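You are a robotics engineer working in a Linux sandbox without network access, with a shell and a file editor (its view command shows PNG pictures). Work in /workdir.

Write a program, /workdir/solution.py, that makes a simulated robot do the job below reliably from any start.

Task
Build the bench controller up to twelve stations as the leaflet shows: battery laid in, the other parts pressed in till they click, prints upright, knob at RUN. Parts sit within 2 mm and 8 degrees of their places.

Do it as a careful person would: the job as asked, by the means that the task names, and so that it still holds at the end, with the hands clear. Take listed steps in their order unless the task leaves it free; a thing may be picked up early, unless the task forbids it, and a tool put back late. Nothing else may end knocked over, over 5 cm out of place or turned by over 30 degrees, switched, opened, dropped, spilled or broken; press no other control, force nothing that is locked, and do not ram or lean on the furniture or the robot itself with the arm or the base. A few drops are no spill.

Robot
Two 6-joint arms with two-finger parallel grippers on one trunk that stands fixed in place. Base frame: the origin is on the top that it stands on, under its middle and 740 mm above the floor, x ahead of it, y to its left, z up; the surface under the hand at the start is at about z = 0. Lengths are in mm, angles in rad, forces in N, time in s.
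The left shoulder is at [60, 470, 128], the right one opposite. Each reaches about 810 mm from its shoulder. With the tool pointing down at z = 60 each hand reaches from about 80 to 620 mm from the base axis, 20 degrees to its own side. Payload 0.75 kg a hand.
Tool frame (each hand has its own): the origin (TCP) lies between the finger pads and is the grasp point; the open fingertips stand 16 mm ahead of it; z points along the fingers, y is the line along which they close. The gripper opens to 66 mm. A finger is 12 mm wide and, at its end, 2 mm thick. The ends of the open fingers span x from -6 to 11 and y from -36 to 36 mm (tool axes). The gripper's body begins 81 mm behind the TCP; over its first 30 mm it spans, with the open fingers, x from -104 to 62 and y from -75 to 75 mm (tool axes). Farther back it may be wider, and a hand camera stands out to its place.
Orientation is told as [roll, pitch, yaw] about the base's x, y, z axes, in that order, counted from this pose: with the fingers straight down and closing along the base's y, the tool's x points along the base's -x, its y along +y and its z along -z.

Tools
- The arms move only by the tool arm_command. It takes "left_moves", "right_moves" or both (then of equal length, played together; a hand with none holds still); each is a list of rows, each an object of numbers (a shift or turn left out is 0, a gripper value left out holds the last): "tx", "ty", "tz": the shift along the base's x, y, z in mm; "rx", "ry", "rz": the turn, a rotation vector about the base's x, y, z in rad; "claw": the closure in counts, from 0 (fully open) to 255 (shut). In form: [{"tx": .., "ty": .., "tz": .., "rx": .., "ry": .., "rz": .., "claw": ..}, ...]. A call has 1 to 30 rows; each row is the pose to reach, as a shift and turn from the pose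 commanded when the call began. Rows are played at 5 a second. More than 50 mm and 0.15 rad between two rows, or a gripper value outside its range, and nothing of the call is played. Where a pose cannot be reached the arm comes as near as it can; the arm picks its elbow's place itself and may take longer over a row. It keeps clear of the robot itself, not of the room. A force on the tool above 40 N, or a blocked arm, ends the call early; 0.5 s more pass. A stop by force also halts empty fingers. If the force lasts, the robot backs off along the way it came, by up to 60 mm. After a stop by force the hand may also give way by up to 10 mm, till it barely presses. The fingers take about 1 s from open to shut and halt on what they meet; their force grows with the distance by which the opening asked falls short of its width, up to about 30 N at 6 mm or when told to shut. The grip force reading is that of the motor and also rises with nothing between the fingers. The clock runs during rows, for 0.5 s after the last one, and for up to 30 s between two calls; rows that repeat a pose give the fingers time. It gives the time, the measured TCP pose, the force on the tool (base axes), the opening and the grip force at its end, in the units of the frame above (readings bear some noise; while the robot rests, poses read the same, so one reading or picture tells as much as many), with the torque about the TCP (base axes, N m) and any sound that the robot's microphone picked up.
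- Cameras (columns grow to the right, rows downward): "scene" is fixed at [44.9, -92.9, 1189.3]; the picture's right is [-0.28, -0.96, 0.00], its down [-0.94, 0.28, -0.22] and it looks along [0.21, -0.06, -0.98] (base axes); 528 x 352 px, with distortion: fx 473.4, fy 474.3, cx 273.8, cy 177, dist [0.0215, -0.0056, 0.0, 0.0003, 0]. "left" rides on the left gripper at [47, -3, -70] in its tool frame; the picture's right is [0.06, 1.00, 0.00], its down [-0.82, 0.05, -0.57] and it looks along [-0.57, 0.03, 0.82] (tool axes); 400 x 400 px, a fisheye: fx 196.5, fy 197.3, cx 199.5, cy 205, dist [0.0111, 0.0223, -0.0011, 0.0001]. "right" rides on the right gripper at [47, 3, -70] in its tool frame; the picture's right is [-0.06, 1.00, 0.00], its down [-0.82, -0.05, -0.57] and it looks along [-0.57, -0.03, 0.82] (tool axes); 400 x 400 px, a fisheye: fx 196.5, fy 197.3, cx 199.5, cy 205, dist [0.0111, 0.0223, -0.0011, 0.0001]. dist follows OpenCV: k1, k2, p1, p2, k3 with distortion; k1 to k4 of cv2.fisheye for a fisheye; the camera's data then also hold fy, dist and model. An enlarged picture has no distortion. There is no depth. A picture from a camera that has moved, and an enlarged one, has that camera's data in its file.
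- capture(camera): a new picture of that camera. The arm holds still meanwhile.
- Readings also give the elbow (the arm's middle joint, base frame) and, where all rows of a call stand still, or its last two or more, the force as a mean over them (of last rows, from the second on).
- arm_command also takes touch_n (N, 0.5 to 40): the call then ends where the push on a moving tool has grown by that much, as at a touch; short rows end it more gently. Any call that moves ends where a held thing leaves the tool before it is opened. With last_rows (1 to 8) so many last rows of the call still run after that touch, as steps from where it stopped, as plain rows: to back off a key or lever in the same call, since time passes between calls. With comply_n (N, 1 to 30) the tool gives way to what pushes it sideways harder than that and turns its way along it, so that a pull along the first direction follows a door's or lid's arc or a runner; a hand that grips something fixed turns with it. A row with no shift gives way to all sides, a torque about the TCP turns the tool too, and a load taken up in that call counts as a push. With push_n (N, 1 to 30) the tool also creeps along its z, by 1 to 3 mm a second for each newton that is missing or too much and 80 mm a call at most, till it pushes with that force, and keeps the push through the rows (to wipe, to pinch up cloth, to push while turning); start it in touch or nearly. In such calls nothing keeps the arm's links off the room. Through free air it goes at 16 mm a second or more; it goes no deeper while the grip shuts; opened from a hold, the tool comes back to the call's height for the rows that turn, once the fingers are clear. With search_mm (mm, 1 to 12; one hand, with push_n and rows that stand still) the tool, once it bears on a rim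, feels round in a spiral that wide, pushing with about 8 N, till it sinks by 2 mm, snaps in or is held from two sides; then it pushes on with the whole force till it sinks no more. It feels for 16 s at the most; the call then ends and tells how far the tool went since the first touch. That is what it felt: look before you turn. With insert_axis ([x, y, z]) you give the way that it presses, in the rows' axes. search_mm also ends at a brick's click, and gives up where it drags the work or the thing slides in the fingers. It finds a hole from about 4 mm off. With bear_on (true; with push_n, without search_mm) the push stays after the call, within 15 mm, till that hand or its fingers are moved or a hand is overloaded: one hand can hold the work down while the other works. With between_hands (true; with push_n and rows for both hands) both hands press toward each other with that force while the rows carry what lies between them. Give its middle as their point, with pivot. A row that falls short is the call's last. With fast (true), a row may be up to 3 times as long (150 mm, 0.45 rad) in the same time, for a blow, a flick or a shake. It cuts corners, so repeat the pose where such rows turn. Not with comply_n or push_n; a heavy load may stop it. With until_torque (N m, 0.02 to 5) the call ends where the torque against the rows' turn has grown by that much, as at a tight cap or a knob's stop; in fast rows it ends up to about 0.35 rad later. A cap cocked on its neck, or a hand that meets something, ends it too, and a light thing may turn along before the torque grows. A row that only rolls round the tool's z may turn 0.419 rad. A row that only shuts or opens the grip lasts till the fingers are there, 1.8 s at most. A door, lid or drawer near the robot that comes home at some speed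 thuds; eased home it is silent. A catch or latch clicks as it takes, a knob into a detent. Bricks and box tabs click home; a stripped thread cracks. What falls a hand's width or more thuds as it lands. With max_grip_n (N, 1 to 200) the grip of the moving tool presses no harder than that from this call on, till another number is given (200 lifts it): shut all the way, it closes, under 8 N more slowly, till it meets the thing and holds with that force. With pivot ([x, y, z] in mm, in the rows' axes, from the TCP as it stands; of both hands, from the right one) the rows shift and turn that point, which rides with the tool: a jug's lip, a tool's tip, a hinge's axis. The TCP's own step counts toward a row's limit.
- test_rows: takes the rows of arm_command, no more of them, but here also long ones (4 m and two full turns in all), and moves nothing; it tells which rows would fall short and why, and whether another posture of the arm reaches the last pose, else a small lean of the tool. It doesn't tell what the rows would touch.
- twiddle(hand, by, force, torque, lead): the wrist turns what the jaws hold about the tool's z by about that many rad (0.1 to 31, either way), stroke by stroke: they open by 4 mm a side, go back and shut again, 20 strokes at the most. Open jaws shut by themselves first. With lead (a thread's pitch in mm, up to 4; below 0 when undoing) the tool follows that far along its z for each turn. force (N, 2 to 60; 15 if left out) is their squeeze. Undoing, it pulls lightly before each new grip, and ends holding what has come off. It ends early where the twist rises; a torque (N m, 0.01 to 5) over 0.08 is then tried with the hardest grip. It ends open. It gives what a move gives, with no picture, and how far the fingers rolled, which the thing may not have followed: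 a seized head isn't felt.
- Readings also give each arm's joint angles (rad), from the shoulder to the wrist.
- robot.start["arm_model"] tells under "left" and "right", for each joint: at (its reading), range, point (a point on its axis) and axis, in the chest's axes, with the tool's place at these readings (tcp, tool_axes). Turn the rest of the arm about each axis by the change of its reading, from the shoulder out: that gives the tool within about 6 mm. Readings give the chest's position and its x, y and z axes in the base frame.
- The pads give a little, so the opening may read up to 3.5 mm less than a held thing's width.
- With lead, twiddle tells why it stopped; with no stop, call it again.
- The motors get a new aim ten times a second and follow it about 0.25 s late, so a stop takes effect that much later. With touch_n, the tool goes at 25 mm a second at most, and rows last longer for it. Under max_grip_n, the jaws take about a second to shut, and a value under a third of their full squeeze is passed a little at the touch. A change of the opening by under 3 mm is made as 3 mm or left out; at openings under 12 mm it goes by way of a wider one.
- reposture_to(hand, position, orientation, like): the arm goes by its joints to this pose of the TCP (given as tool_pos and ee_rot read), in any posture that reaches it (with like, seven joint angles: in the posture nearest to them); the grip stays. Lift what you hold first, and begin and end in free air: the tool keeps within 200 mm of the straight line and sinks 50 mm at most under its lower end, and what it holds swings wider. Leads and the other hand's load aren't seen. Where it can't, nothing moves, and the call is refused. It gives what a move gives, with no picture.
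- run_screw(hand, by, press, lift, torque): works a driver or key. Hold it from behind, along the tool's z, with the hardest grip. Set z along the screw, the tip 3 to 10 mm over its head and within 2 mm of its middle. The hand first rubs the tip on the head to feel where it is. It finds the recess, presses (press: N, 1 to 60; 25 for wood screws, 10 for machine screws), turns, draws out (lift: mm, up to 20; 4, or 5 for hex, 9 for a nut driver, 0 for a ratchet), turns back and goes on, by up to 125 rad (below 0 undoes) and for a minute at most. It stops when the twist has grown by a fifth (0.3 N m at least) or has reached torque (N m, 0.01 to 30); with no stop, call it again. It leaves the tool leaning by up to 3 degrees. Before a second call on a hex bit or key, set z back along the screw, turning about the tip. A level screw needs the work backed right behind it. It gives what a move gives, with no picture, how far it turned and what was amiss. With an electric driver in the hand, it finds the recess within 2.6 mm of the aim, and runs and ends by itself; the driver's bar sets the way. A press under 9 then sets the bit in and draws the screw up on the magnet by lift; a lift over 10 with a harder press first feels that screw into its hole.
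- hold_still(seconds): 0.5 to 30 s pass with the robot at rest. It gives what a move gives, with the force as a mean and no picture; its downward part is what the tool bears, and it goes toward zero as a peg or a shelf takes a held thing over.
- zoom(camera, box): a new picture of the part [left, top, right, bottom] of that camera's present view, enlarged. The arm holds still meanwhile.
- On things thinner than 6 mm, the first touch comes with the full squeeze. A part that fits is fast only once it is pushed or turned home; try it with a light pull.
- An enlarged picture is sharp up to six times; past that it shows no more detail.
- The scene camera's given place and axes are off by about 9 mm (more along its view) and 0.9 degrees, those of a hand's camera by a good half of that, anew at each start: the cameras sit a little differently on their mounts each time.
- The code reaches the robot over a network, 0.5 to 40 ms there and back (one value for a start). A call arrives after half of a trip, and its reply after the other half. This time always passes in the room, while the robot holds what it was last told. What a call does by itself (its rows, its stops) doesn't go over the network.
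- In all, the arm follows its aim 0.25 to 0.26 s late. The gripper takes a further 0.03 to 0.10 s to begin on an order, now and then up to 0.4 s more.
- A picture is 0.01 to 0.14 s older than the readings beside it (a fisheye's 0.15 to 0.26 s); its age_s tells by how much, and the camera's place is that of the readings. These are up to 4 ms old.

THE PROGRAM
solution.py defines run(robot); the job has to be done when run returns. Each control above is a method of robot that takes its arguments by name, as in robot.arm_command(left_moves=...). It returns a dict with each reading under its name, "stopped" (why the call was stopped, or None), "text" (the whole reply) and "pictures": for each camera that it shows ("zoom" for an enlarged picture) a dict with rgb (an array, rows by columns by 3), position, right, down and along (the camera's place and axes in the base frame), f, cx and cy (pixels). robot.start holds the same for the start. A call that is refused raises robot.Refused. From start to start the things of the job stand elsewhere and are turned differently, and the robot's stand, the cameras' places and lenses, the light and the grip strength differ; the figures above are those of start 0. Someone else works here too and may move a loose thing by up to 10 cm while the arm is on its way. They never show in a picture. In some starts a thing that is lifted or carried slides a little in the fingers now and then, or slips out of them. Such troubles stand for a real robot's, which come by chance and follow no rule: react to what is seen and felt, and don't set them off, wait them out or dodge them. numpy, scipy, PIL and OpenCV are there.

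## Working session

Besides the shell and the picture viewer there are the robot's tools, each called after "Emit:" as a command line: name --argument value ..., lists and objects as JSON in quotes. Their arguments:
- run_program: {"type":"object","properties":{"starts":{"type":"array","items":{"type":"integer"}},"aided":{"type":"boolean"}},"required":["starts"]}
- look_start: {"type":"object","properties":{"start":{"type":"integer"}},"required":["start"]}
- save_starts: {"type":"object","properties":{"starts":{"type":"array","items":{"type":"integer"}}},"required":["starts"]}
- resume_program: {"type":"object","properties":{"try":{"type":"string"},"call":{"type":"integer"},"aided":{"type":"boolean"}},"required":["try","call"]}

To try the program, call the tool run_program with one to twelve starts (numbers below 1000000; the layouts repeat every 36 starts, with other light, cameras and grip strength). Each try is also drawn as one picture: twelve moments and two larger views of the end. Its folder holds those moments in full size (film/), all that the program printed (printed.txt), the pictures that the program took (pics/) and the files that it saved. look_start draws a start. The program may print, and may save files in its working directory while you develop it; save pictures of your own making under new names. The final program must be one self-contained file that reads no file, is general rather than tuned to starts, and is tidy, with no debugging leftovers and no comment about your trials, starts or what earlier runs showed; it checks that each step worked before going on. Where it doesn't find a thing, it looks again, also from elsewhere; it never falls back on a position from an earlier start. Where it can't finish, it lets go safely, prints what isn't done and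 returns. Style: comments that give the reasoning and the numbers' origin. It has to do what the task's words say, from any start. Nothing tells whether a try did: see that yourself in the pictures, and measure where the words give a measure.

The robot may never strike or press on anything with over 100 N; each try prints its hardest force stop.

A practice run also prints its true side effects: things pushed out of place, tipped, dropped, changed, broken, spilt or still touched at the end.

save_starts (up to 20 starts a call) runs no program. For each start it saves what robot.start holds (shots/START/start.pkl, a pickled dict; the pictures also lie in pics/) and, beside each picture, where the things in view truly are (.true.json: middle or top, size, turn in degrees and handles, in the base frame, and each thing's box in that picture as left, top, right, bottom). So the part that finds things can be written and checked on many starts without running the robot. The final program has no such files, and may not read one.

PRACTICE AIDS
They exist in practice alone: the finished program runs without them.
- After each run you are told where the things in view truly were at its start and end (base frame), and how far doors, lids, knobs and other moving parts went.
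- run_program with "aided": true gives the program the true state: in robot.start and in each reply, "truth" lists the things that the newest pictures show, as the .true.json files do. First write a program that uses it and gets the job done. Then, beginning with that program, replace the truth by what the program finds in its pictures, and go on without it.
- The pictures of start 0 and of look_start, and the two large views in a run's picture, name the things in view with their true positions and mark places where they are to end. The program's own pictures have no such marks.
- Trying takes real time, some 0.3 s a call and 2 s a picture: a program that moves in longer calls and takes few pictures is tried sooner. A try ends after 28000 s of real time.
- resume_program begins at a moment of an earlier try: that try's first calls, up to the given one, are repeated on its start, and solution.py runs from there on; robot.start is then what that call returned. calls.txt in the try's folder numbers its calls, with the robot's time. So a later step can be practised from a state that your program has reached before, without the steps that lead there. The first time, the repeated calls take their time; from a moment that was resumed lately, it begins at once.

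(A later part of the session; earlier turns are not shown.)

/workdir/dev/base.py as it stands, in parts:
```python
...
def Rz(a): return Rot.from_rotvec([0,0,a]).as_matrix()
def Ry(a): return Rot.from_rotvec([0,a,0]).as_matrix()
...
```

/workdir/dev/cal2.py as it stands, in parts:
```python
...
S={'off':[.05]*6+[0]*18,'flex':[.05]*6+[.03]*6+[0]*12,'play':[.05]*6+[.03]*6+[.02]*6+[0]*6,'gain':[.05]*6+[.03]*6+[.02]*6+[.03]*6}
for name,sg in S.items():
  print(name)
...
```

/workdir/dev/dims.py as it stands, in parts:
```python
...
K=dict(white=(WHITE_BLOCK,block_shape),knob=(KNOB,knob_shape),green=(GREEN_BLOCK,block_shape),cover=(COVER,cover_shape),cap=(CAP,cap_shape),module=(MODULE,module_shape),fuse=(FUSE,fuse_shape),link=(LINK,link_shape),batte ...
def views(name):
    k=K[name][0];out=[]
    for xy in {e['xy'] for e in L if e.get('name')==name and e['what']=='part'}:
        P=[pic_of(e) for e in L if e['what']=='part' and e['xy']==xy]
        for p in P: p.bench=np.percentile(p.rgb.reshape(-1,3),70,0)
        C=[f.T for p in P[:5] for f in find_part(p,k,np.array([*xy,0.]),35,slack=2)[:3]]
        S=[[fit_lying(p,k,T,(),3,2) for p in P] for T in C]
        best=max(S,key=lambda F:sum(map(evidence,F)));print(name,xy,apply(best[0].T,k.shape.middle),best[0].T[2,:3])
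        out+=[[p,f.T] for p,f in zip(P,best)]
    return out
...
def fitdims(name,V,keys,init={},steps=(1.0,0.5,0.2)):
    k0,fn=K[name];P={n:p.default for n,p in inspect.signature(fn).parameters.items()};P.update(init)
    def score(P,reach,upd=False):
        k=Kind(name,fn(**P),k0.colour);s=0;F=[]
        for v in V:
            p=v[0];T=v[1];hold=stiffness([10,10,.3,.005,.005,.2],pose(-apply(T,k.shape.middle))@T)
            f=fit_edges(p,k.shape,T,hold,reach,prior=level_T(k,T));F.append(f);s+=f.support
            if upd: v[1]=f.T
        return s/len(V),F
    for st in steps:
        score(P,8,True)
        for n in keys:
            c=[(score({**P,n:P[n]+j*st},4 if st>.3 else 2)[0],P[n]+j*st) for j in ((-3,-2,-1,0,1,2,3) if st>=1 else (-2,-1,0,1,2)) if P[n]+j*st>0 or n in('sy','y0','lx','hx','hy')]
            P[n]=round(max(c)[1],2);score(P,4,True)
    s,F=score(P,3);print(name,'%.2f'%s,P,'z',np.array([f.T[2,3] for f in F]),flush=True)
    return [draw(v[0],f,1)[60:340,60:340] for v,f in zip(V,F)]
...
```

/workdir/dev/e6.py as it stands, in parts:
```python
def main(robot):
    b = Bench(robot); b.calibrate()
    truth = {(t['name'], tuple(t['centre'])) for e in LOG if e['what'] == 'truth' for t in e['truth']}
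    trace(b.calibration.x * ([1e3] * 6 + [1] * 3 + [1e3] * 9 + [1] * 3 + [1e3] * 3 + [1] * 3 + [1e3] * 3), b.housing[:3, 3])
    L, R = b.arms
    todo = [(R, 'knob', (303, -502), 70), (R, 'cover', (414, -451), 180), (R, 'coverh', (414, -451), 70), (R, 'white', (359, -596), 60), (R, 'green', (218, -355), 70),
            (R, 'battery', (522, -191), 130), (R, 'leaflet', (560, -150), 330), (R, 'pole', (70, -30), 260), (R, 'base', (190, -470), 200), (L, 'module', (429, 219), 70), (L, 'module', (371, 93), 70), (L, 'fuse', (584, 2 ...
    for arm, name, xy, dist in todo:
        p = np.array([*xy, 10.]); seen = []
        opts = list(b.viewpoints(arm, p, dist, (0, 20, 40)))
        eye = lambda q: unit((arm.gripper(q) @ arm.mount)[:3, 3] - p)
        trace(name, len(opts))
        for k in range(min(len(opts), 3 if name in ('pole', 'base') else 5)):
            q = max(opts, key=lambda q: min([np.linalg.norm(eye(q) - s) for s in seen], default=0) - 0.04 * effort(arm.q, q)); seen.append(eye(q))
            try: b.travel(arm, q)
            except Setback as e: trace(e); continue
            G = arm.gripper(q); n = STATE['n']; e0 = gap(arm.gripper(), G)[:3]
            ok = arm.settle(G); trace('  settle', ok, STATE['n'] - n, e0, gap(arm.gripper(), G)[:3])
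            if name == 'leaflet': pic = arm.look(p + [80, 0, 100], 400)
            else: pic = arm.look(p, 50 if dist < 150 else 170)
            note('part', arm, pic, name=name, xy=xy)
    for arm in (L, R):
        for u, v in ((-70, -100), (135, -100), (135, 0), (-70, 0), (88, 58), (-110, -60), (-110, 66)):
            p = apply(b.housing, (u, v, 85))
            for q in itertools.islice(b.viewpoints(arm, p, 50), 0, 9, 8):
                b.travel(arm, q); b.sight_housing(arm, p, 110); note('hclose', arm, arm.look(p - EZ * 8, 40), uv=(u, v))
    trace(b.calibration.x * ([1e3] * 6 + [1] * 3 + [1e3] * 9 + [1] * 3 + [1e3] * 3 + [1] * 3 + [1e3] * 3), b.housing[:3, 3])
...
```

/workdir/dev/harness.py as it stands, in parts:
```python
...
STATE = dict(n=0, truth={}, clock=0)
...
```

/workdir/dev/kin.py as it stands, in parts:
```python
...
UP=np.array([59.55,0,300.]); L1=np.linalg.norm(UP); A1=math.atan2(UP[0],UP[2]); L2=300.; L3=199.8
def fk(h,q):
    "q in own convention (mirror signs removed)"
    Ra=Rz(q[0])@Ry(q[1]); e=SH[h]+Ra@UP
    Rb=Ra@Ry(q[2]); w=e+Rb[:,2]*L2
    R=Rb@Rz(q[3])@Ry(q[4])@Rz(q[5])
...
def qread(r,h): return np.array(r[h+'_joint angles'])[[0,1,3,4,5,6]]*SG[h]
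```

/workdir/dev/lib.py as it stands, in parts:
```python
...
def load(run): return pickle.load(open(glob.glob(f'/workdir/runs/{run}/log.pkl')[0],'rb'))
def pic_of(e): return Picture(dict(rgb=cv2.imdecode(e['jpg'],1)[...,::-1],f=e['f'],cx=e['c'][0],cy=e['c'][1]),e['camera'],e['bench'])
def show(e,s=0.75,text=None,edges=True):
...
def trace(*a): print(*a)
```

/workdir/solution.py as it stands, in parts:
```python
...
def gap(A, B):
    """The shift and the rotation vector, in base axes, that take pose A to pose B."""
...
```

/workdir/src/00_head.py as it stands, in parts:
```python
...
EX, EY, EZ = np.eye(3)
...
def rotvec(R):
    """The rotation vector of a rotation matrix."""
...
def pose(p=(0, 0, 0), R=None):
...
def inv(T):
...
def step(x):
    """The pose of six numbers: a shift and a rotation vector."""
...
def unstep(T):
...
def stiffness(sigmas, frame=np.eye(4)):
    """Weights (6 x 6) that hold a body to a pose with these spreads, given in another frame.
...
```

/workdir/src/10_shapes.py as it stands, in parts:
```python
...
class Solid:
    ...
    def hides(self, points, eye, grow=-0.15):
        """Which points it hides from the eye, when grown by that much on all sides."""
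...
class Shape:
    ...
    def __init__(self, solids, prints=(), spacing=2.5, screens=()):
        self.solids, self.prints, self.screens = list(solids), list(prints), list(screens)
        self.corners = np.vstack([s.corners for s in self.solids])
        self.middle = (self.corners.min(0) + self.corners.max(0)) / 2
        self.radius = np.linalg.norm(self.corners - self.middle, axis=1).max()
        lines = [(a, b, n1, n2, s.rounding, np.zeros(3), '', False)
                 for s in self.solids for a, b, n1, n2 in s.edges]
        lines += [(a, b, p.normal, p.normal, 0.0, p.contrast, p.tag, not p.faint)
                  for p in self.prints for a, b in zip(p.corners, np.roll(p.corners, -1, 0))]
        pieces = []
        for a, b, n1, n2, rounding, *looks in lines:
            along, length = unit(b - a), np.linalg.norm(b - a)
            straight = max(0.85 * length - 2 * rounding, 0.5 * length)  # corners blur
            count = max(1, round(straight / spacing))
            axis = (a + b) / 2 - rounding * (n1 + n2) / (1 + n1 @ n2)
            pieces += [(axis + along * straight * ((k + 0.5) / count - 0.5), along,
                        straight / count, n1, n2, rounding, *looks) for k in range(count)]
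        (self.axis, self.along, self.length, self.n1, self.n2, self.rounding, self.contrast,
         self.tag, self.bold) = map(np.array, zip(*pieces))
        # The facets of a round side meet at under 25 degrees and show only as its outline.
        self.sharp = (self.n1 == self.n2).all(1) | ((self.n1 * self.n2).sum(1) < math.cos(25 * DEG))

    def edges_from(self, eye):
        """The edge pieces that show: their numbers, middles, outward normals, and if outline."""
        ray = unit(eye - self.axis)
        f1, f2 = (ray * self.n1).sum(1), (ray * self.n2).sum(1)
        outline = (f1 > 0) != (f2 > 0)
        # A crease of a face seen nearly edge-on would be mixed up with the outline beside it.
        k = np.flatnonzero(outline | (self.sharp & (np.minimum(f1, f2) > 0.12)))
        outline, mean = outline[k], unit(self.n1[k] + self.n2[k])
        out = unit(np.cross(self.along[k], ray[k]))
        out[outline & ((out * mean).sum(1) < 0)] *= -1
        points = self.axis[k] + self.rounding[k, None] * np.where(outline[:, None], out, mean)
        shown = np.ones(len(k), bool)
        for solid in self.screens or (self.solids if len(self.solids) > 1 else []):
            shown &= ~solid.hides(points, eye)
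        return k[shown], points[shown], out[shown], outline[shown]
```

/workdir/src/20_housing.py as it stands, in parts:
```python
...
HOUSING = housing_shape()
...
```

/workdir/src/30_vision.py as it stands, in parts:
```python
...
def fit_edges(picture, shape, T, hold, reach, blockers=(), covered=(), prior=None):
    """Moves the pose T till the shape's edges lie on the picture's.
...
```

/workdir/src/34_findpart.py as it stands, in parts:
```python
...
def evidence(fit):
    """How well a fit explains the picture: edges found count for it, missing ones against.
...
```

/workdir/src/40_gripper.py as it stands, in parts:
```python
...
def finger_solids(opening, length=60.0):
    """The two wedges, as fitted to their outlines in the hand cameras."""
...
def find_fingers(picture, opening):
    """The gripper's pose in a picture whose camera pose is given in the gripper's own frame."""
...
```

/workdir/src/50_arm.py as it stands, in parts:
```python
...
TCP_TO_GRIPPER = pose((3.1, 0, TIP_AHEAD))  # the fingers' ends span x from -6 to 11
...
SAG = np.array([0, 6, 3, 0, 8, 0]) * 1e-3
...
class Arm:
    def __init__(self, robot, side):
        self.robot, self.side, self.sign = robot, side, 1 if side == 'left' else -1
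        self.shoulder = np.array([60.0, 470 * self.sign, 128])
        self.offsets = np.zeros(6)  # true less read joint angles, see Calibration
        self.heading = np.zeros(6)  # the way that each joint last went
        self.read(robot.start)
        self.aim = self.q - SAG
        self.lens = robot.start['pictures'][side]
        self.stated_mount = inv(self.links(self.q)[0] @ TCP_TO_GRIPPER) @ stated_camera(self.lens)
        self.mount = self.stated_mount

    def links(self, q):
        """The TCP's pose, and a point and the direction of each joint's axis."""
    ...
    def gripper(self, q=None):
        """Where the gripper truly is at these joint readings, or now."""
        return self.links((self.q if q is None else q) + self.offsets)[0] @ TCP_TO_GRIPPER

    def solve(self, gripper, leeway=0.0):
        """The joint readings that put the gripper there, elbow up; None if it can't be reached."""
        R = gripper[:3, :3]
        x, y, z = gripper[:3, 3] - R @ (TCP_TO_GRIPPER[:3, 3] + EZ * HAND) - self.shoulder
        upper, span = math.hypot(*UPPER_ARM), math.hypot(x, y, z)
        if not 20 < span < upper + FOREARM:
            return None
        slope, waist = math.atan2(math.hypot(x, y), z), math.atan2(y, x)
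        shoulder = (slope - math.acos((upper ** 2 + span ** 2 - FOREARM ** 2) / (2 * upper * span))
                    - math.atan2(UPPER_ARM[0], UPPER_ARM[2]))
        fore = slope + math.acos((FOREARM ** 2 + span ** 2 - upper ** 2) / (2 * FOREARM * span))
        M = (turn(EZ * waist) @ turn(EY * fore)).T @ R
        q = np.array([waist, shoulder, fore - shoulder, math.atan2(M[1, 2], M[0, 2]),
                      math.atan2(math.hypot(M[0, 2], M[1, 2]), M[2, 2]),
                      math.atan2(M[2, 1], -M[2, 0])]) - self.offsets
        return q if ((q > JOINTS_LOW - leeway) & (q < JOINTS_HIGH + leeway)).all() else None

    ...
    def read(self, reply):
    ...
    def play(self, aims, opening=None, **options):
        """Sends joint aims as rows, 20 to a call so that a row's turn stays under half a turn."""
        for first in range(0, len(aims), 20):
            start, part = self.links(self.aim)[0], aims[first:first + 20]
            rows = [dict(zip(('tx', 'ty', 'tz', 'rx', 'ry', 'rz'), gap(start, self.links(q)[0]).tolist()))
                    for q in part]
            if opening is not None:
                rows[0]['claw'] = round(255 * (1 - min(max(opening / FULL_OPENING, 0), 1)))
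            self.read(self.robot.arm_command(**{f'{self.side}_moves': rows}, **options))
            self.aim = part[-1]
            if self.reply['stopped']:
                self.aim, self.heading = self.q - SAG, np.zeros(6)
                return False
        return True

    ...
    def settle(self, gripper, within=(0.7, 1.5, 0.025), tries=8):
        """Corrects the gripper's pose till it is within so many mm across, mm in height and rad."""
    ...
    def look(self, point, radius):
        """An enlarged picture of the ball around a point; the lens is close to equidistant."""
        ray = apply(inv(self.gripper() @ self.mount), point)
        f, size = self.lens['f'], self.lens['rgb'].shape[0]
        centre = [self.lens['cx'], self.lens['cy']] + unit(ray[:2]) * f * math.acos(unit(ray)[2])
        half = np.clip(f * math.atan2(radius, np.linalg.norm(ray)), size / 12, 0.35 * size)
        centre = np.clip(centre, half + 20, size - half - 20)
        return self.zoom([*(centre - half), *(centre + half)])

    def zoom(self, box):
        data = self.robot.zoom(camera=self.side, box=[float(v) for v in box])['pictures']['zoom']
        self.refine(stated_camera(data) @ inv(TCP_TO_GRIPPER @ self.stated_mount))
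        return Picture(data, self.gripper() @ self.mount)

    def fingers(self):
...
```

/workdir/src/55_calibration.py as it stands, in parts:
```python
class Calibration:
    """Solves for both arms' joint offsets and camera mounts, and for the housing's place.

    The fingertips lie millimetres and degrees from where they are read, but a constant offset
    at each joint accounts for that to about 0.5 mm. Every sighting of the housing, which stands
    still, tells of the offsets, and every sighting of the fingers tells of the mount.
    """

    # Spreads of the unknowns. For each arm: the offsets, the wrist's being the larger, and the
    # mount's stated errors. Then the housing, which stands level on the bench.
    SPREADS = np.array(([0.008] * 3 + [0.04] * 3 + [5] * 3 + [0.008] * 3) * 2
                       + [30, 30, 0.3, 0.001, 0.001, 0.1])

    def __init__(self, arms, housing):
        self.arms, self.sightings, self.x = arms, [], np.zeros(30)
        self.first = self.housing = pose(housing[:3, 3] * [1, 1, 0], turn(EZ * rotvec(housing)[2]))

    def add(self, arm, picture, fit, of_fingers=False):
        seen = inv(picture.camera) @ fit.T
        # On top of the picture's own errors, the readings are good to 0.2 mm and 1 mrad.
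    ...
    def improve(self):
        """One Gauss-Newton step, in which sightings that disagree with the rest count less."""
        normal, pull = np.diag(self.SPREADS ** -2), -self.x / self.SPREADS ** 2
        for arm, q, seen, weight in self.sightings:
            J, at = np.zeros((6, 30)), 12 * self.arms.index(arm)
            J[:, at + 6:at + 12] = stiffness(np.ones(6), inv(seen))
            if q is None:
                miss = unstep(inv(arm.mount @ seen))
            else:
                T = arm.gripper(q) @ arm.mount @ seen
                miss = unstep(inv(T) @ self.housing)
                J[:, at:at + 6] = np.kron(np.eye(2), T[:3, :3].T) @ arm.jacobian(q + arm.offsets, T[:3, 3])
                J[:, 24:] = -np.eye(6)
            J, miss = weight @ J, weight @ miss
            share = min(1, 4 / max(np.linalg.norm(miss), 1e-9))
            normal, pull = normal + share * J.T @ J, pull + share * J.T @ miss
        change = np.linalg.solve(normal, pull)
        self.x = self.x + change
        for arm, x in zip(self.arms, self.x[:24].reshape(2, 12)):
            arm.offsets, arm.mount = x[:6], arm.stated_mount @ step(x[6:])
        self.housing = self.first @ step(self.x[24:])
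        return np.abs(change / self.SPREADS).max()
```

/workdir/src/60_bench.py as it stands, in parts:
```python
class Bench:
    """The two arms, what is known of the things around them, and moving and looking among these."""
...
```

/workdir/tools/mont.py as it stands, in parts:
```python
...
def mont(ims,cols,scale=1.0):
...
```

View /workdir/tmp/m.png

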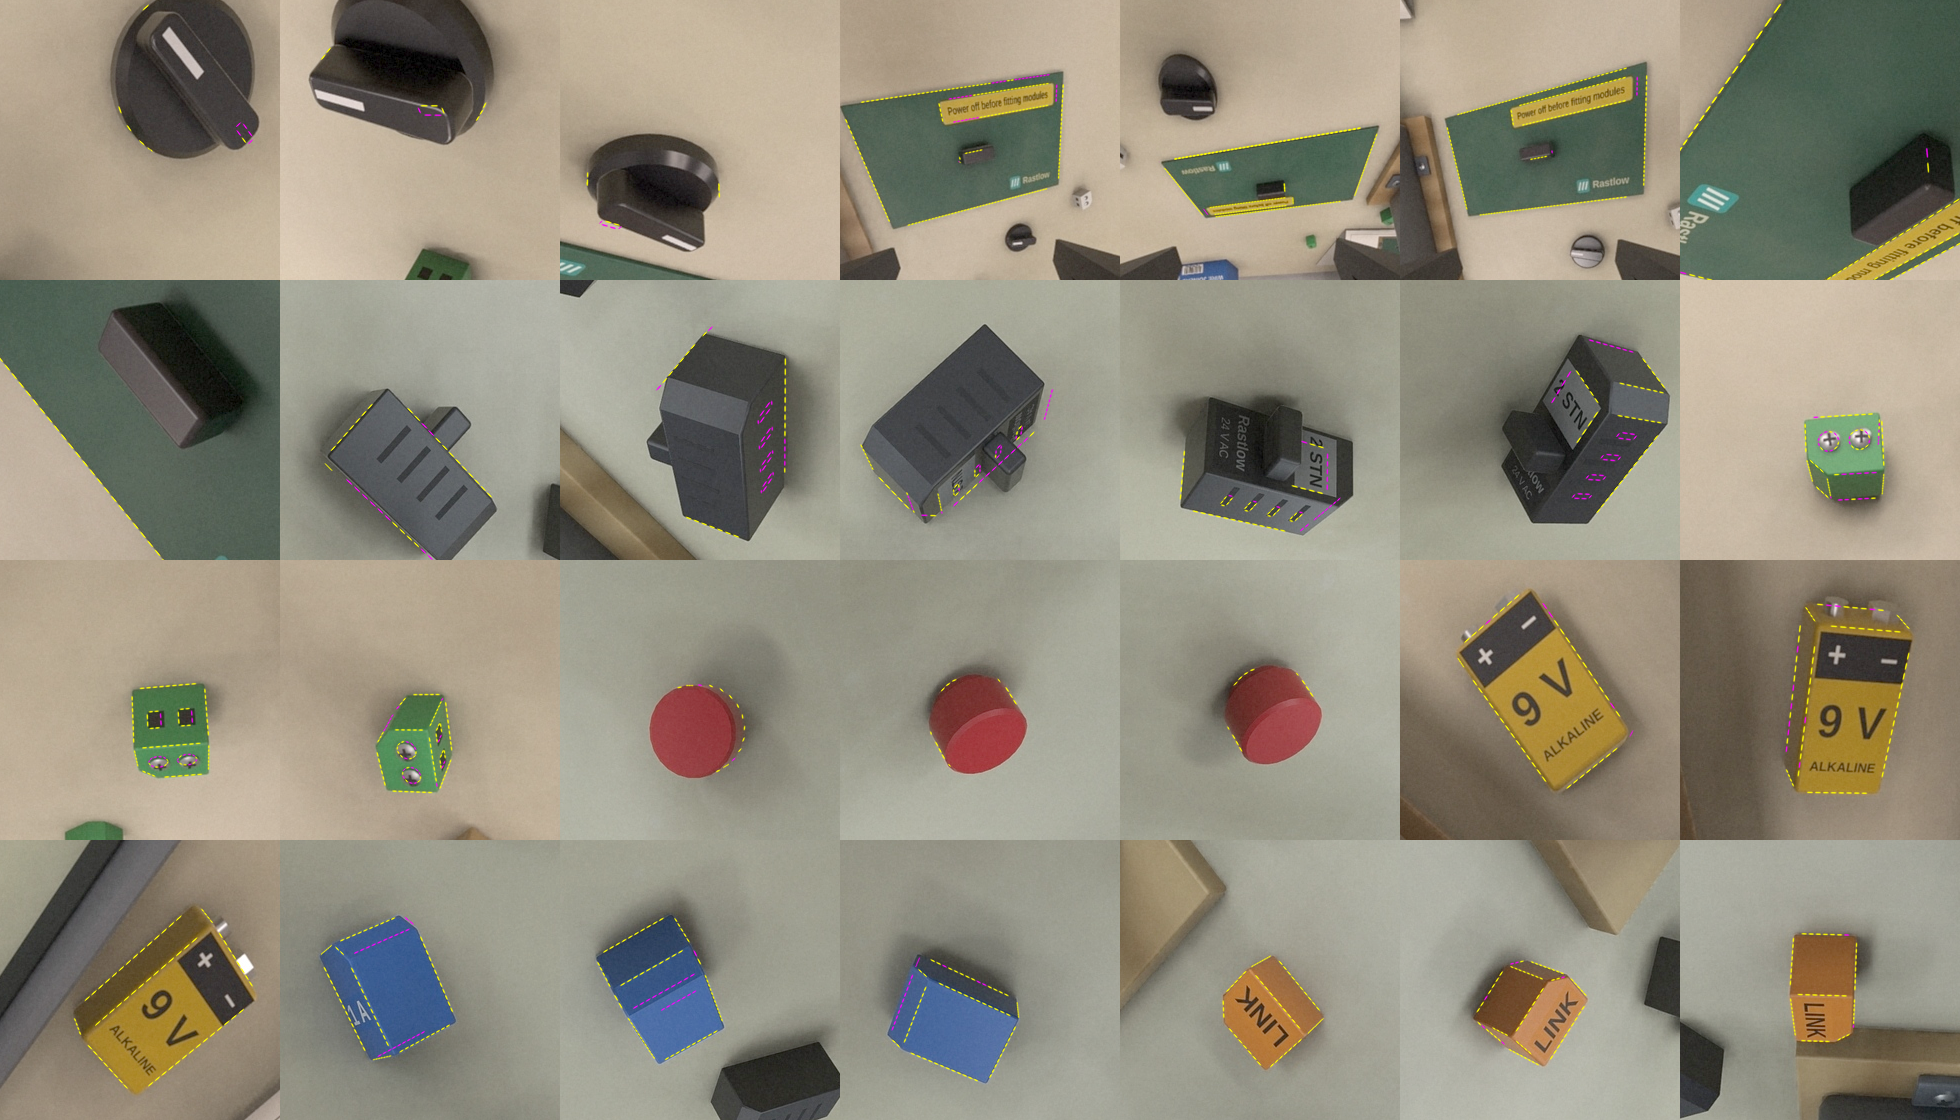

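```bash
cd /workdir && python - <<'EOF'
s=open('src/10_shapes.py').read()
s=s.replace('''np.zeros(3), '', False)
                 for s in self.solids for''','''np.zeros(3), '', False, i)
                 for i, s in enumerate(self.solids) for''').replace("p.tag, not p.faint)","p.tag, not p.faint, -1)").replace("self.tag, self.bold) = map","self.tag, self.bold, self.owner) = map")
s=s.replace('''        for solid in self.screens or (self.solids if len(self.solids) > 1 else []):
            shown &= ~solid.hides(points, eye)
''','''        for solid in self.screens:
            shown &= ~solid.hides(points, eye)
        for i, solid in enumerate(self.solids if len(self.solids) > 1 else []):
            shown &= ~solid.hides(points, eye) | (self.owner[k] == i)
''')
open('src/10_shapes.py','w').write(s)
s=open('src/50_arm.py').read()
s=s.replace('''    def zoom(self, box):
''','''    def zoom(self, box):
        if self.swaying:  # a picture is up to 0.26 s older than the readings that go with it
            self.read(self.robot.hold_still(seconds=0.5))
            self.swaying = False
''').replace("            self.aim = part[-1]\n","            self.aim, self.swaying = part[-1], True\n").replace("        self.aim = self.q - SAG\n","        self.aim, self.swaying = self.q - SAG, False\n")
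open('src/50_arm.py','w').write(s)
s=open('src/55_calibration.py').read()
s=s.replace("[0.008] * 3 + [0.04] * 3","[0.012] * 3 + [0.04] * 3")
open('src/55_calibration.py','w').write(s)
s=open('dev/e6.py').read()
s=s.replace("ok = arm.settle(G); trace('  settle', ok, STATE['n'] - n, e0, gap(arm.gripper(), G)[:3])","pass").replace("(303, -502)","(325, -500)").replace("(414, -451)","(432, -450)").replace("p + [80, 0, 100], 400)","p + [40, 0, 50], 260)")
open('dev/e6.py','w').write(s)
EOF
cat src/*.py dev/harness.py dev/e6.py > solution.py; cat > dev/t.py <<'EOF'
exec(open('dev/lib.py').read())
L=load('010*')
cv2.imwrite('tmp/m.png',mont([show(e,0.5) for e in L if e['what'] in('housing','fingers')][:32],8))
EOF
python dev/t.py
```

```text
(no output)
```

View /workdir/tmp/m.png

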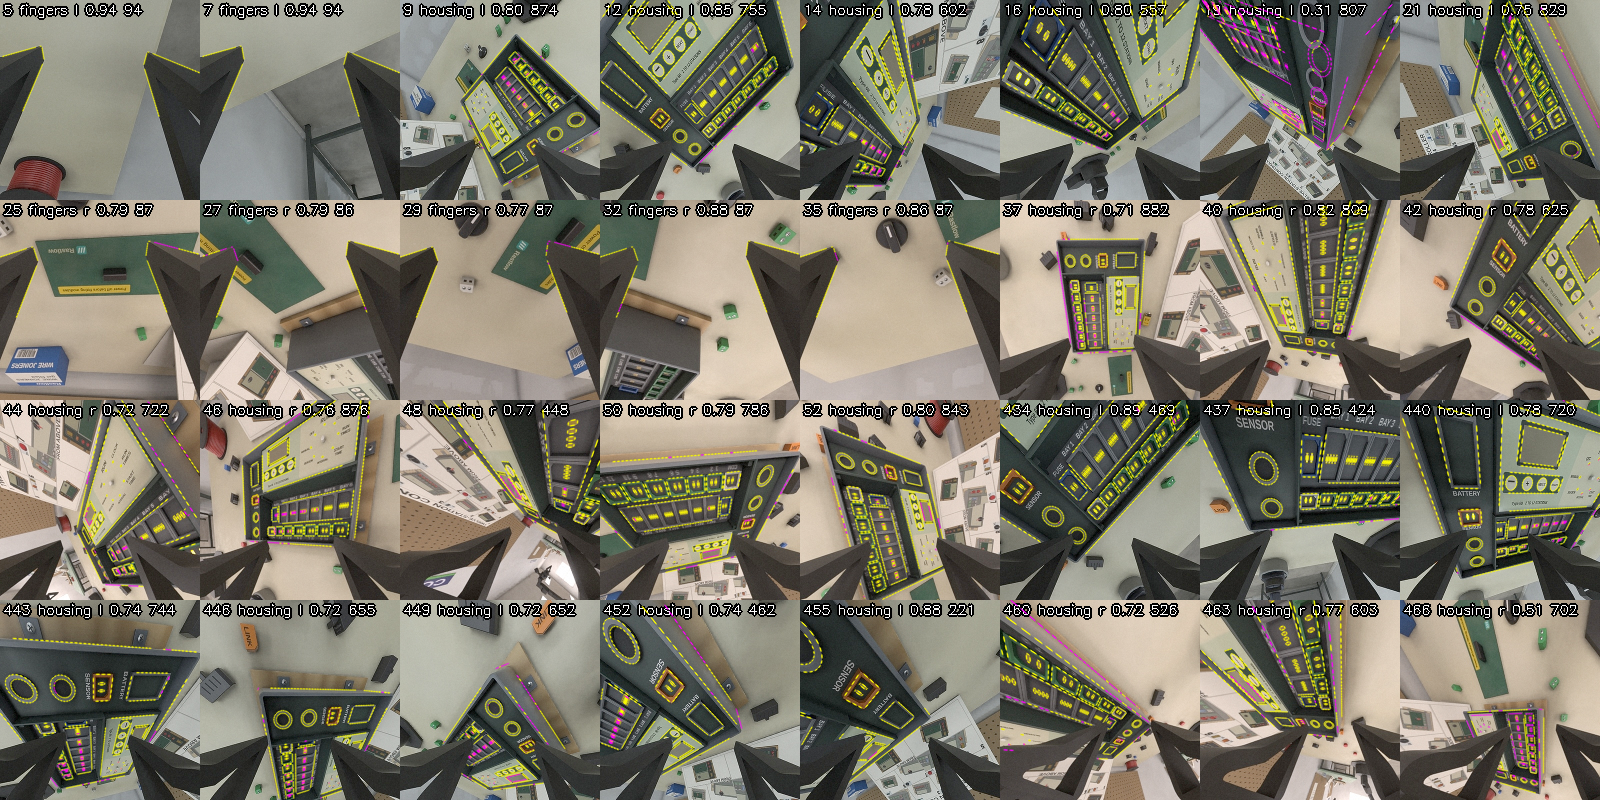

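Emit:
run_program --starts '[36]' --aided true

```text
start 36: the program ran to its end; ended at 496 s after 375 calls; force stops 0; side effects: none; picture: runs/011_start36/film.png
truly, at the start (base frame, mm): backup battery middle [522.0, -191.0, 9.0], turned -12.0 degrees; two-station module middle [182.0, 2.0, 11.0], turned 135.0 degrees; two-station module middle [306.0, 117.0, 11.0], turned 97.0 degrees; two-station module middle [570.0, 199.0, 11.0], turned -128.0 degrees; two-station module middle [371.0, 93.0, 11.0], turned -124.0 degrees; two-station module middle [429.0, 219.0, 11.0], turned -104.0 degrees; two-station module middle [519.0, 34.0, 11.0], turned -1.0 degrees; green terminal block middle [230.0, -494.0, 10.0], turned 84.0 degrees; green terminal block middle [184.0, -268.0, 10.0], turned 93.0 degrees; green terminal block middle [513.0, -273.0, 10.0], turned 52.0 degrees; green terminal block middle [586.0, -382.0, 10.0], turned 22.0 degrees; green terminal block middle [218.0, -355.0, 10.0], turned -134.0 degrees; green terminal block middle [187.0, -502.0, 10.0], turned -5.0 degrees; white terminal block middle [358.0, -596.0, 10.0], turned -158.0 degrees; blue fuse carrier middle [584.0, 285.0, 8.0], turned -52.0 degrees; orange sensor link middle [244.0, 51.0, 9.0], turned -88.0 degrees
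truly, at the end (base frame, mm): backup battery middle [522.0, -191.0, 9.0], turned -12.0 degrees; two-station module middle [182.0, 2.0, 11.0], turned 135.0 degrees; two-station module middle [306.0, 117.0, 11.0], turned 97.0 degrees; two-station module middle [570.0, 199.0, 11.0], turned -128.0 degrees; two-station module middle [371.0, 93.0, 11.0], turned -124.0 degrees; two-station module middle [429.0, 219.0, 11.0], turned -104.0 degrees; two-station module middle [519.0, 34.0, 11.0], turned -1.0 degrees; green terminal block middle [230.0, -494.0, 10.0], turned 84.0 degrees; green terminal block middle [184.0, -268.0, 10.0], turned 93.0 degrees; green terminal block middle [513.0, -273.0, 10.0], turned 52.0 degrees; green terminal block middle [586.0, -382.0, 10.0], turned 22.0 degrees; green terminal block middle [218.0, -355.0, 10.0], turned -134.0 degrees; green terminal block middle [187.0, -502.0, 10.0], turned -5.0 degrees; blue fuse carrier middle [584.0, 285.0, 8.0], turned -52.0 degrees; orange sensor link middle [244.0, 51.0, 9.0], turned -88.0 degrees; red blanking cap middle [132.0, 182.0, 9.0], turned -46.0 degrees
```

```bash
cd /workdir && grep -v '>' runs/011_start36/trace.txt | cut -c12-220 | grep '\[' | head -28; cat > dev/t.py <<'EOF'
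exec(open('dev/lib.py').read())
L=load('011*')
C=[e for e in L if e['what']=='call']
for a,b in list(zip(C,C[1:]))[:40]:
    if b['name']=='hold_still':
        h='left' if 'left_moves' in a['kw'] else 'right'
        print(np.array(b['r'][h+'_tool_pos'])-a['r'][h+'_tool_pos'],(qread(b['r'],h)-qread(a['r'],h))*1e3)
EOF
python dev/t.py
```

```text
 [ 32.8 -13.7  12.1 -37.4  40.8  -4.7   3.3  -1.2  -3.8   9.    0.4  -0.1  32.9   6.4  -6.4 -37.6 -43.5 -40.    4.8  -0.8   4.9  -0.5   0.9  -3.1 -12.1 -13.    0.4  -0.4   1.9  31.3] [ 358.4 -144.2    0.4]
 [ 33.3 -14.3  13.1 -37.4  41.4  -1.7   3.6  -1.3  -3.9   9.   -0.5  -0.8  33.8   6.   -6.6 -38.1 -43.  -36.1   4.8  -0.9   5.   -0.1   0.9  -3.  -12.5 -12.9   0.6  -0.7   3.8  29. ] [ 358.5 -143.9    0.6]
 left fingers [ 0.2  0.  -0.2  3.1 10.2  0.2]
 left fingers [ 0.2  0.  -0.1  3.3 10.6  0.2]
 left [-0.6 -0.5 -0.3 -1.7  2.8 -0.3]
 left [ 0.2 -0.3  0.1 -0.6 -1.3  0. ]
 left [-0.1  0.2 -0.2 -0.9 -4.1 -2.4]
 left [-0.1 -0.  -0.1  1.2 -3.9 -1.1]
 left [ 0.2 -1.8 -0.7 -6.2  4.3 -1.3]
 right fingers [ 0.3  0.2  0.4 -0.3  7.3  1. ]
 right fingers [ 0.3  0.1  0.4 -0.2  8.7  0.7]
 right [-1.1 -1.4  0.1 -8.2  3.5 -1.1]
 right [-0.3  0.7 -0.   4.2 -1.4 -1.1]
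 right [ 0.1 -0.3  0.4 -2.6 -2.1  0.9]
 right [ 0.1 -0.6  0.6  9.  -3.1 -1.2]
 right [-0.2  0.3  0.3  1.8  3.8 -1.6]
 right [ 0.9 -0.3  0.2 -1.9 -0.9 -2.1]
 right [-0.3  0.  -0.2 -0.5 -0.   0.7]
 right [-0.4  0.2 -0.2 -2.8  3.7 -0.1]
 left [ 0.   0.2 -0.  -0.1  3.3  0. ]
 left [ 0.4  0.8 -0.7  2.3  5.   0.5]
 left [ 0.3 -0.3  0.7 -0.9 -3.8 -1.2]
 left [-0.1  0.4 -0.1  0.9  0.4  0.2]
 right [ 0.3 -0.2  0.3  2.1 -2.9 -0.9]
 right [ 0.2  0.4 -0.2 -0.7  1.7 -0.5]
 right [ 1.1 -0.5 -1.1 -6.   1.4 -2.6]
 right [ 0.1  0.2  0.   0.1 -2.7 -0.8]
 right [-0.2  0.3 -0.1  2.5 -0.3 -0.4]
[-0.2 -0.4 -0.5] [ 0.  0.  2.  0. -1.  0.]
[0. 0. 0.] [0. 0. 0. 0. 0. 0.]
[-0.1 -1.   0. ] [ 0.  3. -6. -2.  2.  0.]
[ 0.  -0.1  0.1] [0. 0. 0. 0. 0. 0.]
[ 0.   0.  -0.1] [ 0.  0.  2.  2. -1.  0.]
[-0.1 -0.5  0.9] [ 0.  0. -3. -1.  3.  0.]
[-0.4  0.5 -0.2] [ 0. -1.  4.  4.  0. -3.]
[-0.1  0.  -0.1] [ 0.  0. -2. -2.  0.  0.]
[ 0.  -0.1 -0.2] [0. 0. 2. 0. 0. 0.]
[0. 0. 0.] [0. 0. 0. 0. 0. 0.]
[0. 0. 0.] [0. 0. 0. 0. 0. 0.]
[-0.4 -0.2 -0.2] [ 0.  0.  2.  0.  0. -5.]
[0. 0. 0.] [0. 0. 0. 0. 0. 0.]
[-0.1  0.   0. ] [0. 0. 0. 0. 2. 0.]
[-0.2 -0.2 -0.2] [ 0. -1.  3.  0. -2.  0.]
[0. 0. 0.] [0. 0. 0. 0. 0. 0.]
```

```bash
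cd /workdir && sed -i "s/^for name,sg in S.items():/for name,sg in list(S.items())[:1]:/" dev/cal2.py && python dev/cal2.py; cat > dev/cal3.py <<'EOF'
exec(open('dev/lib.py').read())
np.set_printoptions(precision=1)
def grav(h,q):
    Ra=Rz(q[0])@Ry(q[1]); e=Ra@UP; Rb=Ra@Ry(q[2]); w=e+Rb[:,2]*L2; Rc=Rb@Rz(q[3]); R=Rc@Ry(q[4])@Rz(q[5])
    ms=[(.8,e*.65),(.75,e+Rb[:,2]*190),(.8,w+R@[-10,0,85])]
    ax=[EZ,Ra[:,1],Ra[:,1],Rb[:,2],Rc[:,1],R[:,2]];pt=[0*e,0*e,e,w,w,w];fr=[0,0,1,2,2,2]
    return np.array([sum(np.cross(c-o,-EZ*m*9.81e-3)@a for m,c in ms[k:]) for a,o,k in zip(ax,pt,fr)])
L=load(sys.argv[1])
for h in('left','right'):
  rows=[];prev=None;d=np.zeros(6)
  for e in L:
    if e['what']=='call':
        q=qread(e['r'],h)
        if prev is not None: d=np.where(abs(q-prev)>.01,np.sign(q-prev),d)
        prev=q
    if e['what']=='housing' and e['side']==h and e['support']>.6:
        p=pic_of(e);f=fit_edges(p,HOUSING,e['T'],stiffness([20]*3+[.1]*3),3,[(s,e['G']) for s in finger_solids(66,75)])
        seen=inv(p.camera)@f.T;A=stiffness(np.ones(6),seen);C=A@np.linalg.inv(f.information)@A.T
        rows.append((e['q'],seen,grav(h,e['q']),d,np.linalg.inv(np.linalg.cholesky(C+np.diag([.15]*3+[.0007]*3)**2)),np.sqrt(np.diag(C))));M=inv(e['G'])@p.camera;H0=f.T
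  print(h,len(rows),'pic sd',np.median([r[5] for r in rows],0)*[1,1,1,1e3,1e3,1e3])
  for name,sg in {'off':[.05]*6+[0]*24,'flex':[.05]*6+[.03]*6+[0]*18,'play':[.05]*6+[0]*6+[.02]*6+[0]*12,'gain':[.05]*6+[0]*12+[.03]*6+[0]*6,'back':[.05]*6+[0]*18+[.02]*6,'all':[.05]*6+[.03]*24}.items():
    sg=np.array(sg)
    def res(x,raw=False):
        H=H0@step(x[:6]*[1,1,1,.003,.003,.003]);m=M@step(x[6:12]*[1,1,1,.005,.005,.005]);p=x[12:]*sg;o=[];w=[]
        for q,seen,g,d,W,_ in rows:
            q=q+p[:6]+p[6:12]*g+p[12:18]*np.tanh(g/.03)+p[18:24]*(q-[0,0,1.2,0,1.5,0])+p[24:]*d
            o.append(unstep(inv(pose(*fk(h,q))@TCP_TO_GRIPPER@m)@H@inv(seen)));w.append(W@o[-1])
        return (np.array(o),np.std(w),H) if raw else np.r_[np.ravel(w),x[6:12],x[12:]]
    x=least_squares(res,np.zeros(42),loss='soft_l1',f_scale=2,max_nfev=15).x;o,w,H=res(x,1);p=(x[12:]*sg*1e3).reshape(5,6)
    print(name,'%.2f'%w,o.std(0)*[1,1,1,1e3,1e3,1e3],'H',H[:3,3],rotvec(H[:3,:3]@Rz(np.pi/2))*1e3,*[a.round().astype(int) for a in p if a.any()])
EOF
python dev/cal3.py '011*'
```

```text
off
3 l 22 [0.3 0.3 0.3 1.  1.2 2. ] H [301.1  99.6] 0.0 0.3 tool [-0.9  0.1 -0.1] [  0   1   1   0  19 -10]
3 r 23 [0.5 0.6 0.6 2.4 1.9 2. ] H [301.7  99.3] -0.5 -0.7 tool [-1.   0.2 -0.1] [ 0 -4  1 -6 22 40]
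5 l 18 [0.4 0.5 0.5 1.8 1.4 2.8] H [364.6  54. ] 0.5 -0.5 tool [-1.   0.1 -0. ] [  0   6  -2  36 -27  37]
5 r 21 [0.5 0.7 0.8 2.3 3.5 2.7] H [361.8  45.5] -0.4 1.1 tool [-0.8  0.1 -0.4] [  0   5   4 -33  -8  32]
8 l 19 [0.3 0.3 0.4 1.7 1.3 1.7] H [349.2 -54.5] -0.4 -0.2 tool [-0.8  0.2 -0.2] [  0   2  -5 -26  12  30]
8 r 23 [0.3 0.3 0.3 1.4 1.5 1.9] H [359.6 -52.1] -0.4 0.1 tool [-0.6  0.   0. ] [  0  -1   1 -18 -15  35]
12 l 21 [0.3 0.4 0.6 1.7 1.9 2.1] H [344.5  43.6] -0.5 0.1 tool [-2.3  0.5  3.5] [  0   4 -13 -38  39 -14]
12 r 20 [1.1 1.2 1.  1.5 2.6 2.2] H [341.3  50.9] 1.9 0.5 tool [-2.9  0.3  0. ] [ 50 -18  34 -66 -28  24]
left 12 pic sd [0.3 0.2 0.2 1.1 1.1 1. ]
off 1.18 [0.4 0.4 0.4 2.1 1.5 1.3] H [ 358.1 -146.8   -0.2] [ 2.7 -4.2 20.6] [ 30  -8   4 -36  42  -2]
flex 1.16 [0.4 0.4 0.4 2.  1.5 1.3] H [ 358.9 -146.2   -1.5] [ 4.  -3.5 22.1] [ 31  -6   6 -36  42  -2] [  0   0   0   1  -2 -13]
play 1.15 [0.4 0.4 0.4 2.1 1.5 1.2] H [ 355.8 -147.6   -2.4] [ 4.9 -3.  17.2] [ 26  -5   4 -36  36  -2] [ 0 -1  1  0  5 -1]
gain 1.14 [0.5 0.4 0.4 2.  1.5 1.3] H [ 357.8 -146.5   -0.7] [ 3.7 -3.7 20.5] [ 32  -9   5 -36  43  -2] [ 2  2  2 -1  1  0]
back 1.08 [0.4 0.4 0.2 2.  1.5 1.4] H [ 358.3 -147.1   -0.2] [ 2.2 -4.2 21. ] [ 30  -8   4 -36  41  -3] [0 1 1 0 0 0]
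all 2.45 [0.7 0.5 0.4 2.7 2.  3.5] H [ 359.2 -145.3    0.5] [ 3.5 -0.7 24.5] [ 31  -3   2 -39  32  -3] [ 0 -1  1  0  2  0] [ 0 -1  1  2 12 -1] [-2  1 -3 -1 -1 -1] [ 0  1  1 -2 -1  2]
right 22 pic sd [0.4 0.4 0.2 1.9 1.6 1.2]
off 1.30 [0.5 0.5 0.6 2.1 2.8 1.6] H [ 359.1 -144.6   -0.6] [ 2.6  6.  16.7] [ 30   9  -8 -37 -43 -34]
flex 1.41 [0.6 0.6 0.6 2.6 2.8 1.4] H [ 358.1 -143.8    0.5] [ 6.3  6.2 21. ] [ 32   6   3 -36 -43 -36] [ 0  0 -3  2  2  0]
play 1.33 [0.5 0.6 0.6 2.3 2.8 1.3] H [ 358.1 -143.5    0.5] [ 5.5  5.6 20.3] [ 33   6  -6 -36 -43 -35] [ 0  1 -1  0  0  0]
gain 1.27 [0.5 0.5 0.6 2.1 2.8 1.4] H [ 361.1 -147.3   -0.2] [2.9 5.9 9.3] [ 22   7  -6 -37 -42 -34] [1 2 0 0 0 0]
back 1.24 [0.5 0.5 0.6 2.2 2.9 1.5] H [ 363.7 -149.1   -0.9] [2.4 6.5 2.1] [ 16  10  -8 -37 -43 -34] [0 0 0 0 0 0]
all 2.19 [0.9 0.9 0.7 4.5 3.7 3. ] H [ 358.3 -144.     0.5] [ 7.3  7.1 22.3] [ 26   4  -2 -36 -36 -39] [ 0  1 -3  0 -1  0] [ 0  1 -1 -1  1 -1] [ 6 -1  4  0  4  0] [ 0  0  0 -1  0  0]
```

```bash
cd /workdir && python - <<'EOF'
s=open('src/50_arm.py').read()
s=s.replace("        self.offsets = np.zeros(6)  # true less read joint angles, see Calibration\n","        self.offsets, self.stand = np.zeros(6), np.eye(4)  # its errors, see Calibration\n")
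s=s.replace("return self.links((self.q if q is None else q) + self.offsets)[0] @ TCP_TO_GRIPPER","return self.stand @ self.links((self.q if q is None else q) + self.offsets)[0] @ TCP_TO_GRIPPER")
s=s.replace("        R = gripper[:3, :3]\n        x, y, z","        gripper = inv(self.stand) @ gripper\n        R = gripper[:3, :3]\n        x, y, z")
s=s.replace("size / 12, 0.35 * size)","size / 12, size / 4)")
open('src/50_arm.py','w').write(s)
s=open('src/55_calibration.py').read()
s=s.replace('''the offsets, the wrist's being the larger, and the
    # mount's stated errors. Then''','''the offsets, the wrist's being the larger, the
    # mount's stated errors, and a shift and tilt of the whole arm.
    # Then''')
s=s.replace("[5] * 3 + [0.008] * 3) * 2","[5] * 3 + [0.008] * 3\n                        + [5, 5, 1.5, 0.004, 0.004, 0.001]) * 2").replace("np.zeros(30)","np.zeros(42)").replace("np.zeros((6, 30)), 12 *","np.zeros((6, 42)), 18 *")
s=s.replace("                J[:, 24:] = -np.eye(6)","                J[:, at + 12:at + 18] = stiffness(np.ones(6), inv(T) @ pose(arm.shoulder))\n                J[:, 36:] = -np.eye(6)")
s=s.replace("self.x[:24].reshape(2, 12)","self.x[:36].reshape(2, 18)").replace("step(x[6:])\n","step(x[6:12])\n            arm.stand = pose(arm.shoulder) @ step(x[12:]) @ pose(-arm.shoulder)\n").replace("self.x[24:]","self.x[36:]")
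open('src/55_calibration.py','w').write(s)
EOF
cat >> dev/lib.py <<'EOF'
class Mock:
    def __init__(s,k=0): s.start=pickle.load(open(f'/workdir/shots/{k}/start.pkl','rb'))
def recal(L):
    b=Bench(Mock());A={a.side:a for a in b.arms}
    for e in L:
        if e['what']=='scene': b.calibration=Calibration(b.arms,e['T'])
        if e['what'] in('housing','fingers') and e['support']>(.7 if e['what']=='housing' else .8):
            a=A[e['side']];a.q=e['q'];p=pic_of(e)
            f=find_fingers(p,e['opening']) if e['what']=='fingers' else fit_edges(p,HOUSING,e['T'],stiffness([20]*3+[.1]*3),3,[(s,e['G']) for s in finger_solids(66,75)])
            b.calibration.add(a,p,f,e['what']=='fingers')
    for e in L:
        if 'jpg' in e and 'side' in e and e['what']!='fingers':
            a=A[e['side']];c=a.gripper(e['q'])@a.mount
            if 'T' in e: e['T']=c@inv(e['camera'])@e['T']
            e['camera']=c;e['G']=a.gripper(e['q'])
    return b
EOF
python - <<'EOF'
s=open('dev/dims.py').read()
s=s.replace("L=load('010*')","L=load('011*');B=recal(L)\nL+=[dict(e,xy=(155,250)) for e in load('010*') if e.get('name')=='cap'];L=[e for e in L if e.get('xy')!=(158,250)]")
s=s.replace("s+=f.support","s+=evidence(f)").replace("k=K[name][0];out=[]","k=K[name][0];out=[];k.rests=k.rests[1:3] if name=='module' else k.rests[2:3] if name=='fuse' else k.rests[:1]")
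s=s.replace("[10,10,.3,.005,.005,.2]","[10,10,.7,.005,.005,.2]").replace("print(name,'%.2f'%s,P,","print(name,'%.2f'%s,np.array([f.support for f in F]),P,")
open('dev/dims.py','w').write(s)
EOF
cat > dev/dimshow.py <<'EOF'
exec(open('dev/lib.py').read())
ims=[]
for n in 'knob cover module green cap battery fuse link'.split():
    v=pickle.load(open(f'tmp/dim_{n}.pkl','rb'));ims+=v[:3] if len(v)==5 else v[::2]
cv2.imwrite('tmp/m.png',mont(ims,7))
EOF
export OMP_NUM_THREADS=1; (python dev/dims.py knob cover fuse link > tmp/o1 2>&1 &  python dev/dims.py module green cap battery > tmp/o2 2>&1; wait); cat tmp/o1 tmp/o2; python dev/dimshow.py
```

```text
knob (325, -500) [ 319.92 -499.98   13.18] [0.02 0.03 1.  ]
knob 29.73 [0.57 0.68 0.67 0.78 0.66] {'d': 41.8, 'h': 7.0, 'fx': 10.5, 'fy': 36.5, 'top': 21.0, 'r': 3.5, 'fr': 2.0, 'ly': 10.5, 'lw': 2.6, 'ld': 13.2} z [ 0.88 -0.14  0.09 -0.35  0.91]
cover (432, -450) [ 429.31 -448.93    6.59] [-0.    0.02  1.  ]
cover 214.24 [0.82 0.87 0.86 0.89 0.86 0.85 0.74 0.7  0.7  0.78] {'w': 217.9, 'd': 111.0, 'h': 0.3, 'fx': 32.4, 'fy': 11.0, 'top': 17.8, 'fr': 0.2, 'lx': 38.0, 'ly': 39.0, 'lw': 128.0, 'ld': 17.8, 'hx': -0.5, 'hy': -0.2} z [-1.54 -0.89  0.13 -0.34 -1.32 -0.55  1.82 -0.87 -0.72  2.66]
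fuse (584, 285) [583.02 287.45   8.54] [-1.   -0.01  0.01]
fuse 20.05 [0.77 0.84 0.75 0.7  0.61] {'cut': 5.4, 'h': 21.1, 'r': 0.3, 'w': 16, 'd': 30} z [7.36 8.   7.31 7.32 7.47]
link (244, 51) [243.65  51.89   8.01] [-0.01  0.    1.  ]
link 28.66 [0.77 0.77 0.87 0.68 0.82] {'cut': 5.0, 'h': 18.0, 'r': 0.3, 'w': 22, 'd': 16} z [-0.45 -0.35  0.03 -0.56 -0.91]
module (371, 93) [371.15  92.97  12.59] [-1. -0. -0.]
module (429, 219) [427.83 220.5   12.19] [ 1.    0.04 -0.  ]
module 45.16 [0.52 0.59 0.58 0.66 0.59 0.67 0.61 0.69 0.65 0.61] {'cut': 5.1, 'h': 21.8, 'fx': 11.4, 'fy': 5.2, 'top': 32.2, 'r': 0.2, 'fr': 2.2, 'ly': 9.4, 'lw': 11.8, 'ld': 13.4, 'pitch': 3.4, 'vw': 1.8, 'vh': 8.6, 'vz': 12.0} z [11.29 11.28 11.26 11.42 11.18 11.57 12.1  12.32 11.42 11.15]
green (218, -355) [ 220.48 -355.04    8.99] [0.02 0.03 1.  ]
green 12.82 [0.6  0.5  0.51 0.69 0.62] {'cut': 4.8, 'h': 19.0, 'r': 0.5, 'sx': 7.4, 'sy': -0.2, 'sd': 2.0, 'hx': 3.6, 'hz': 10.4, 'hw': 4.6, 'hh': 5.6, 'w': 20, 'd': 16} z [-0.67 -1.41 -0.37 -0.05 -0.94]
cap (155, 250) [153.28 250.81   8.76] [-0. -0.  1.]
cap 25.17 [0.76 0.72 0.79 0.76 0.73] {'d': 24.2, 'z': 5.0, 'h': 16.6, 'r': 0.1, 'sd': 16.4} z [-0.19 -0.75 -0.13 -0.93  0.61]
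battery (522, -191) [ 523.58 -190.85    8.57] [ 0.02 -0.    1.  ]
battery 20.21 [0.72 0.58 0.54 0.65 0.65] {'w': 26.0, 'y0': -24, 'y1': 19.8, 'h': 17.2, 'r': 1.9, 'by': 12.8, 'bw': 23.8, 'bd': 8.8} z [ 1.01 -0.74  0.85  0.83 -0.04]
```

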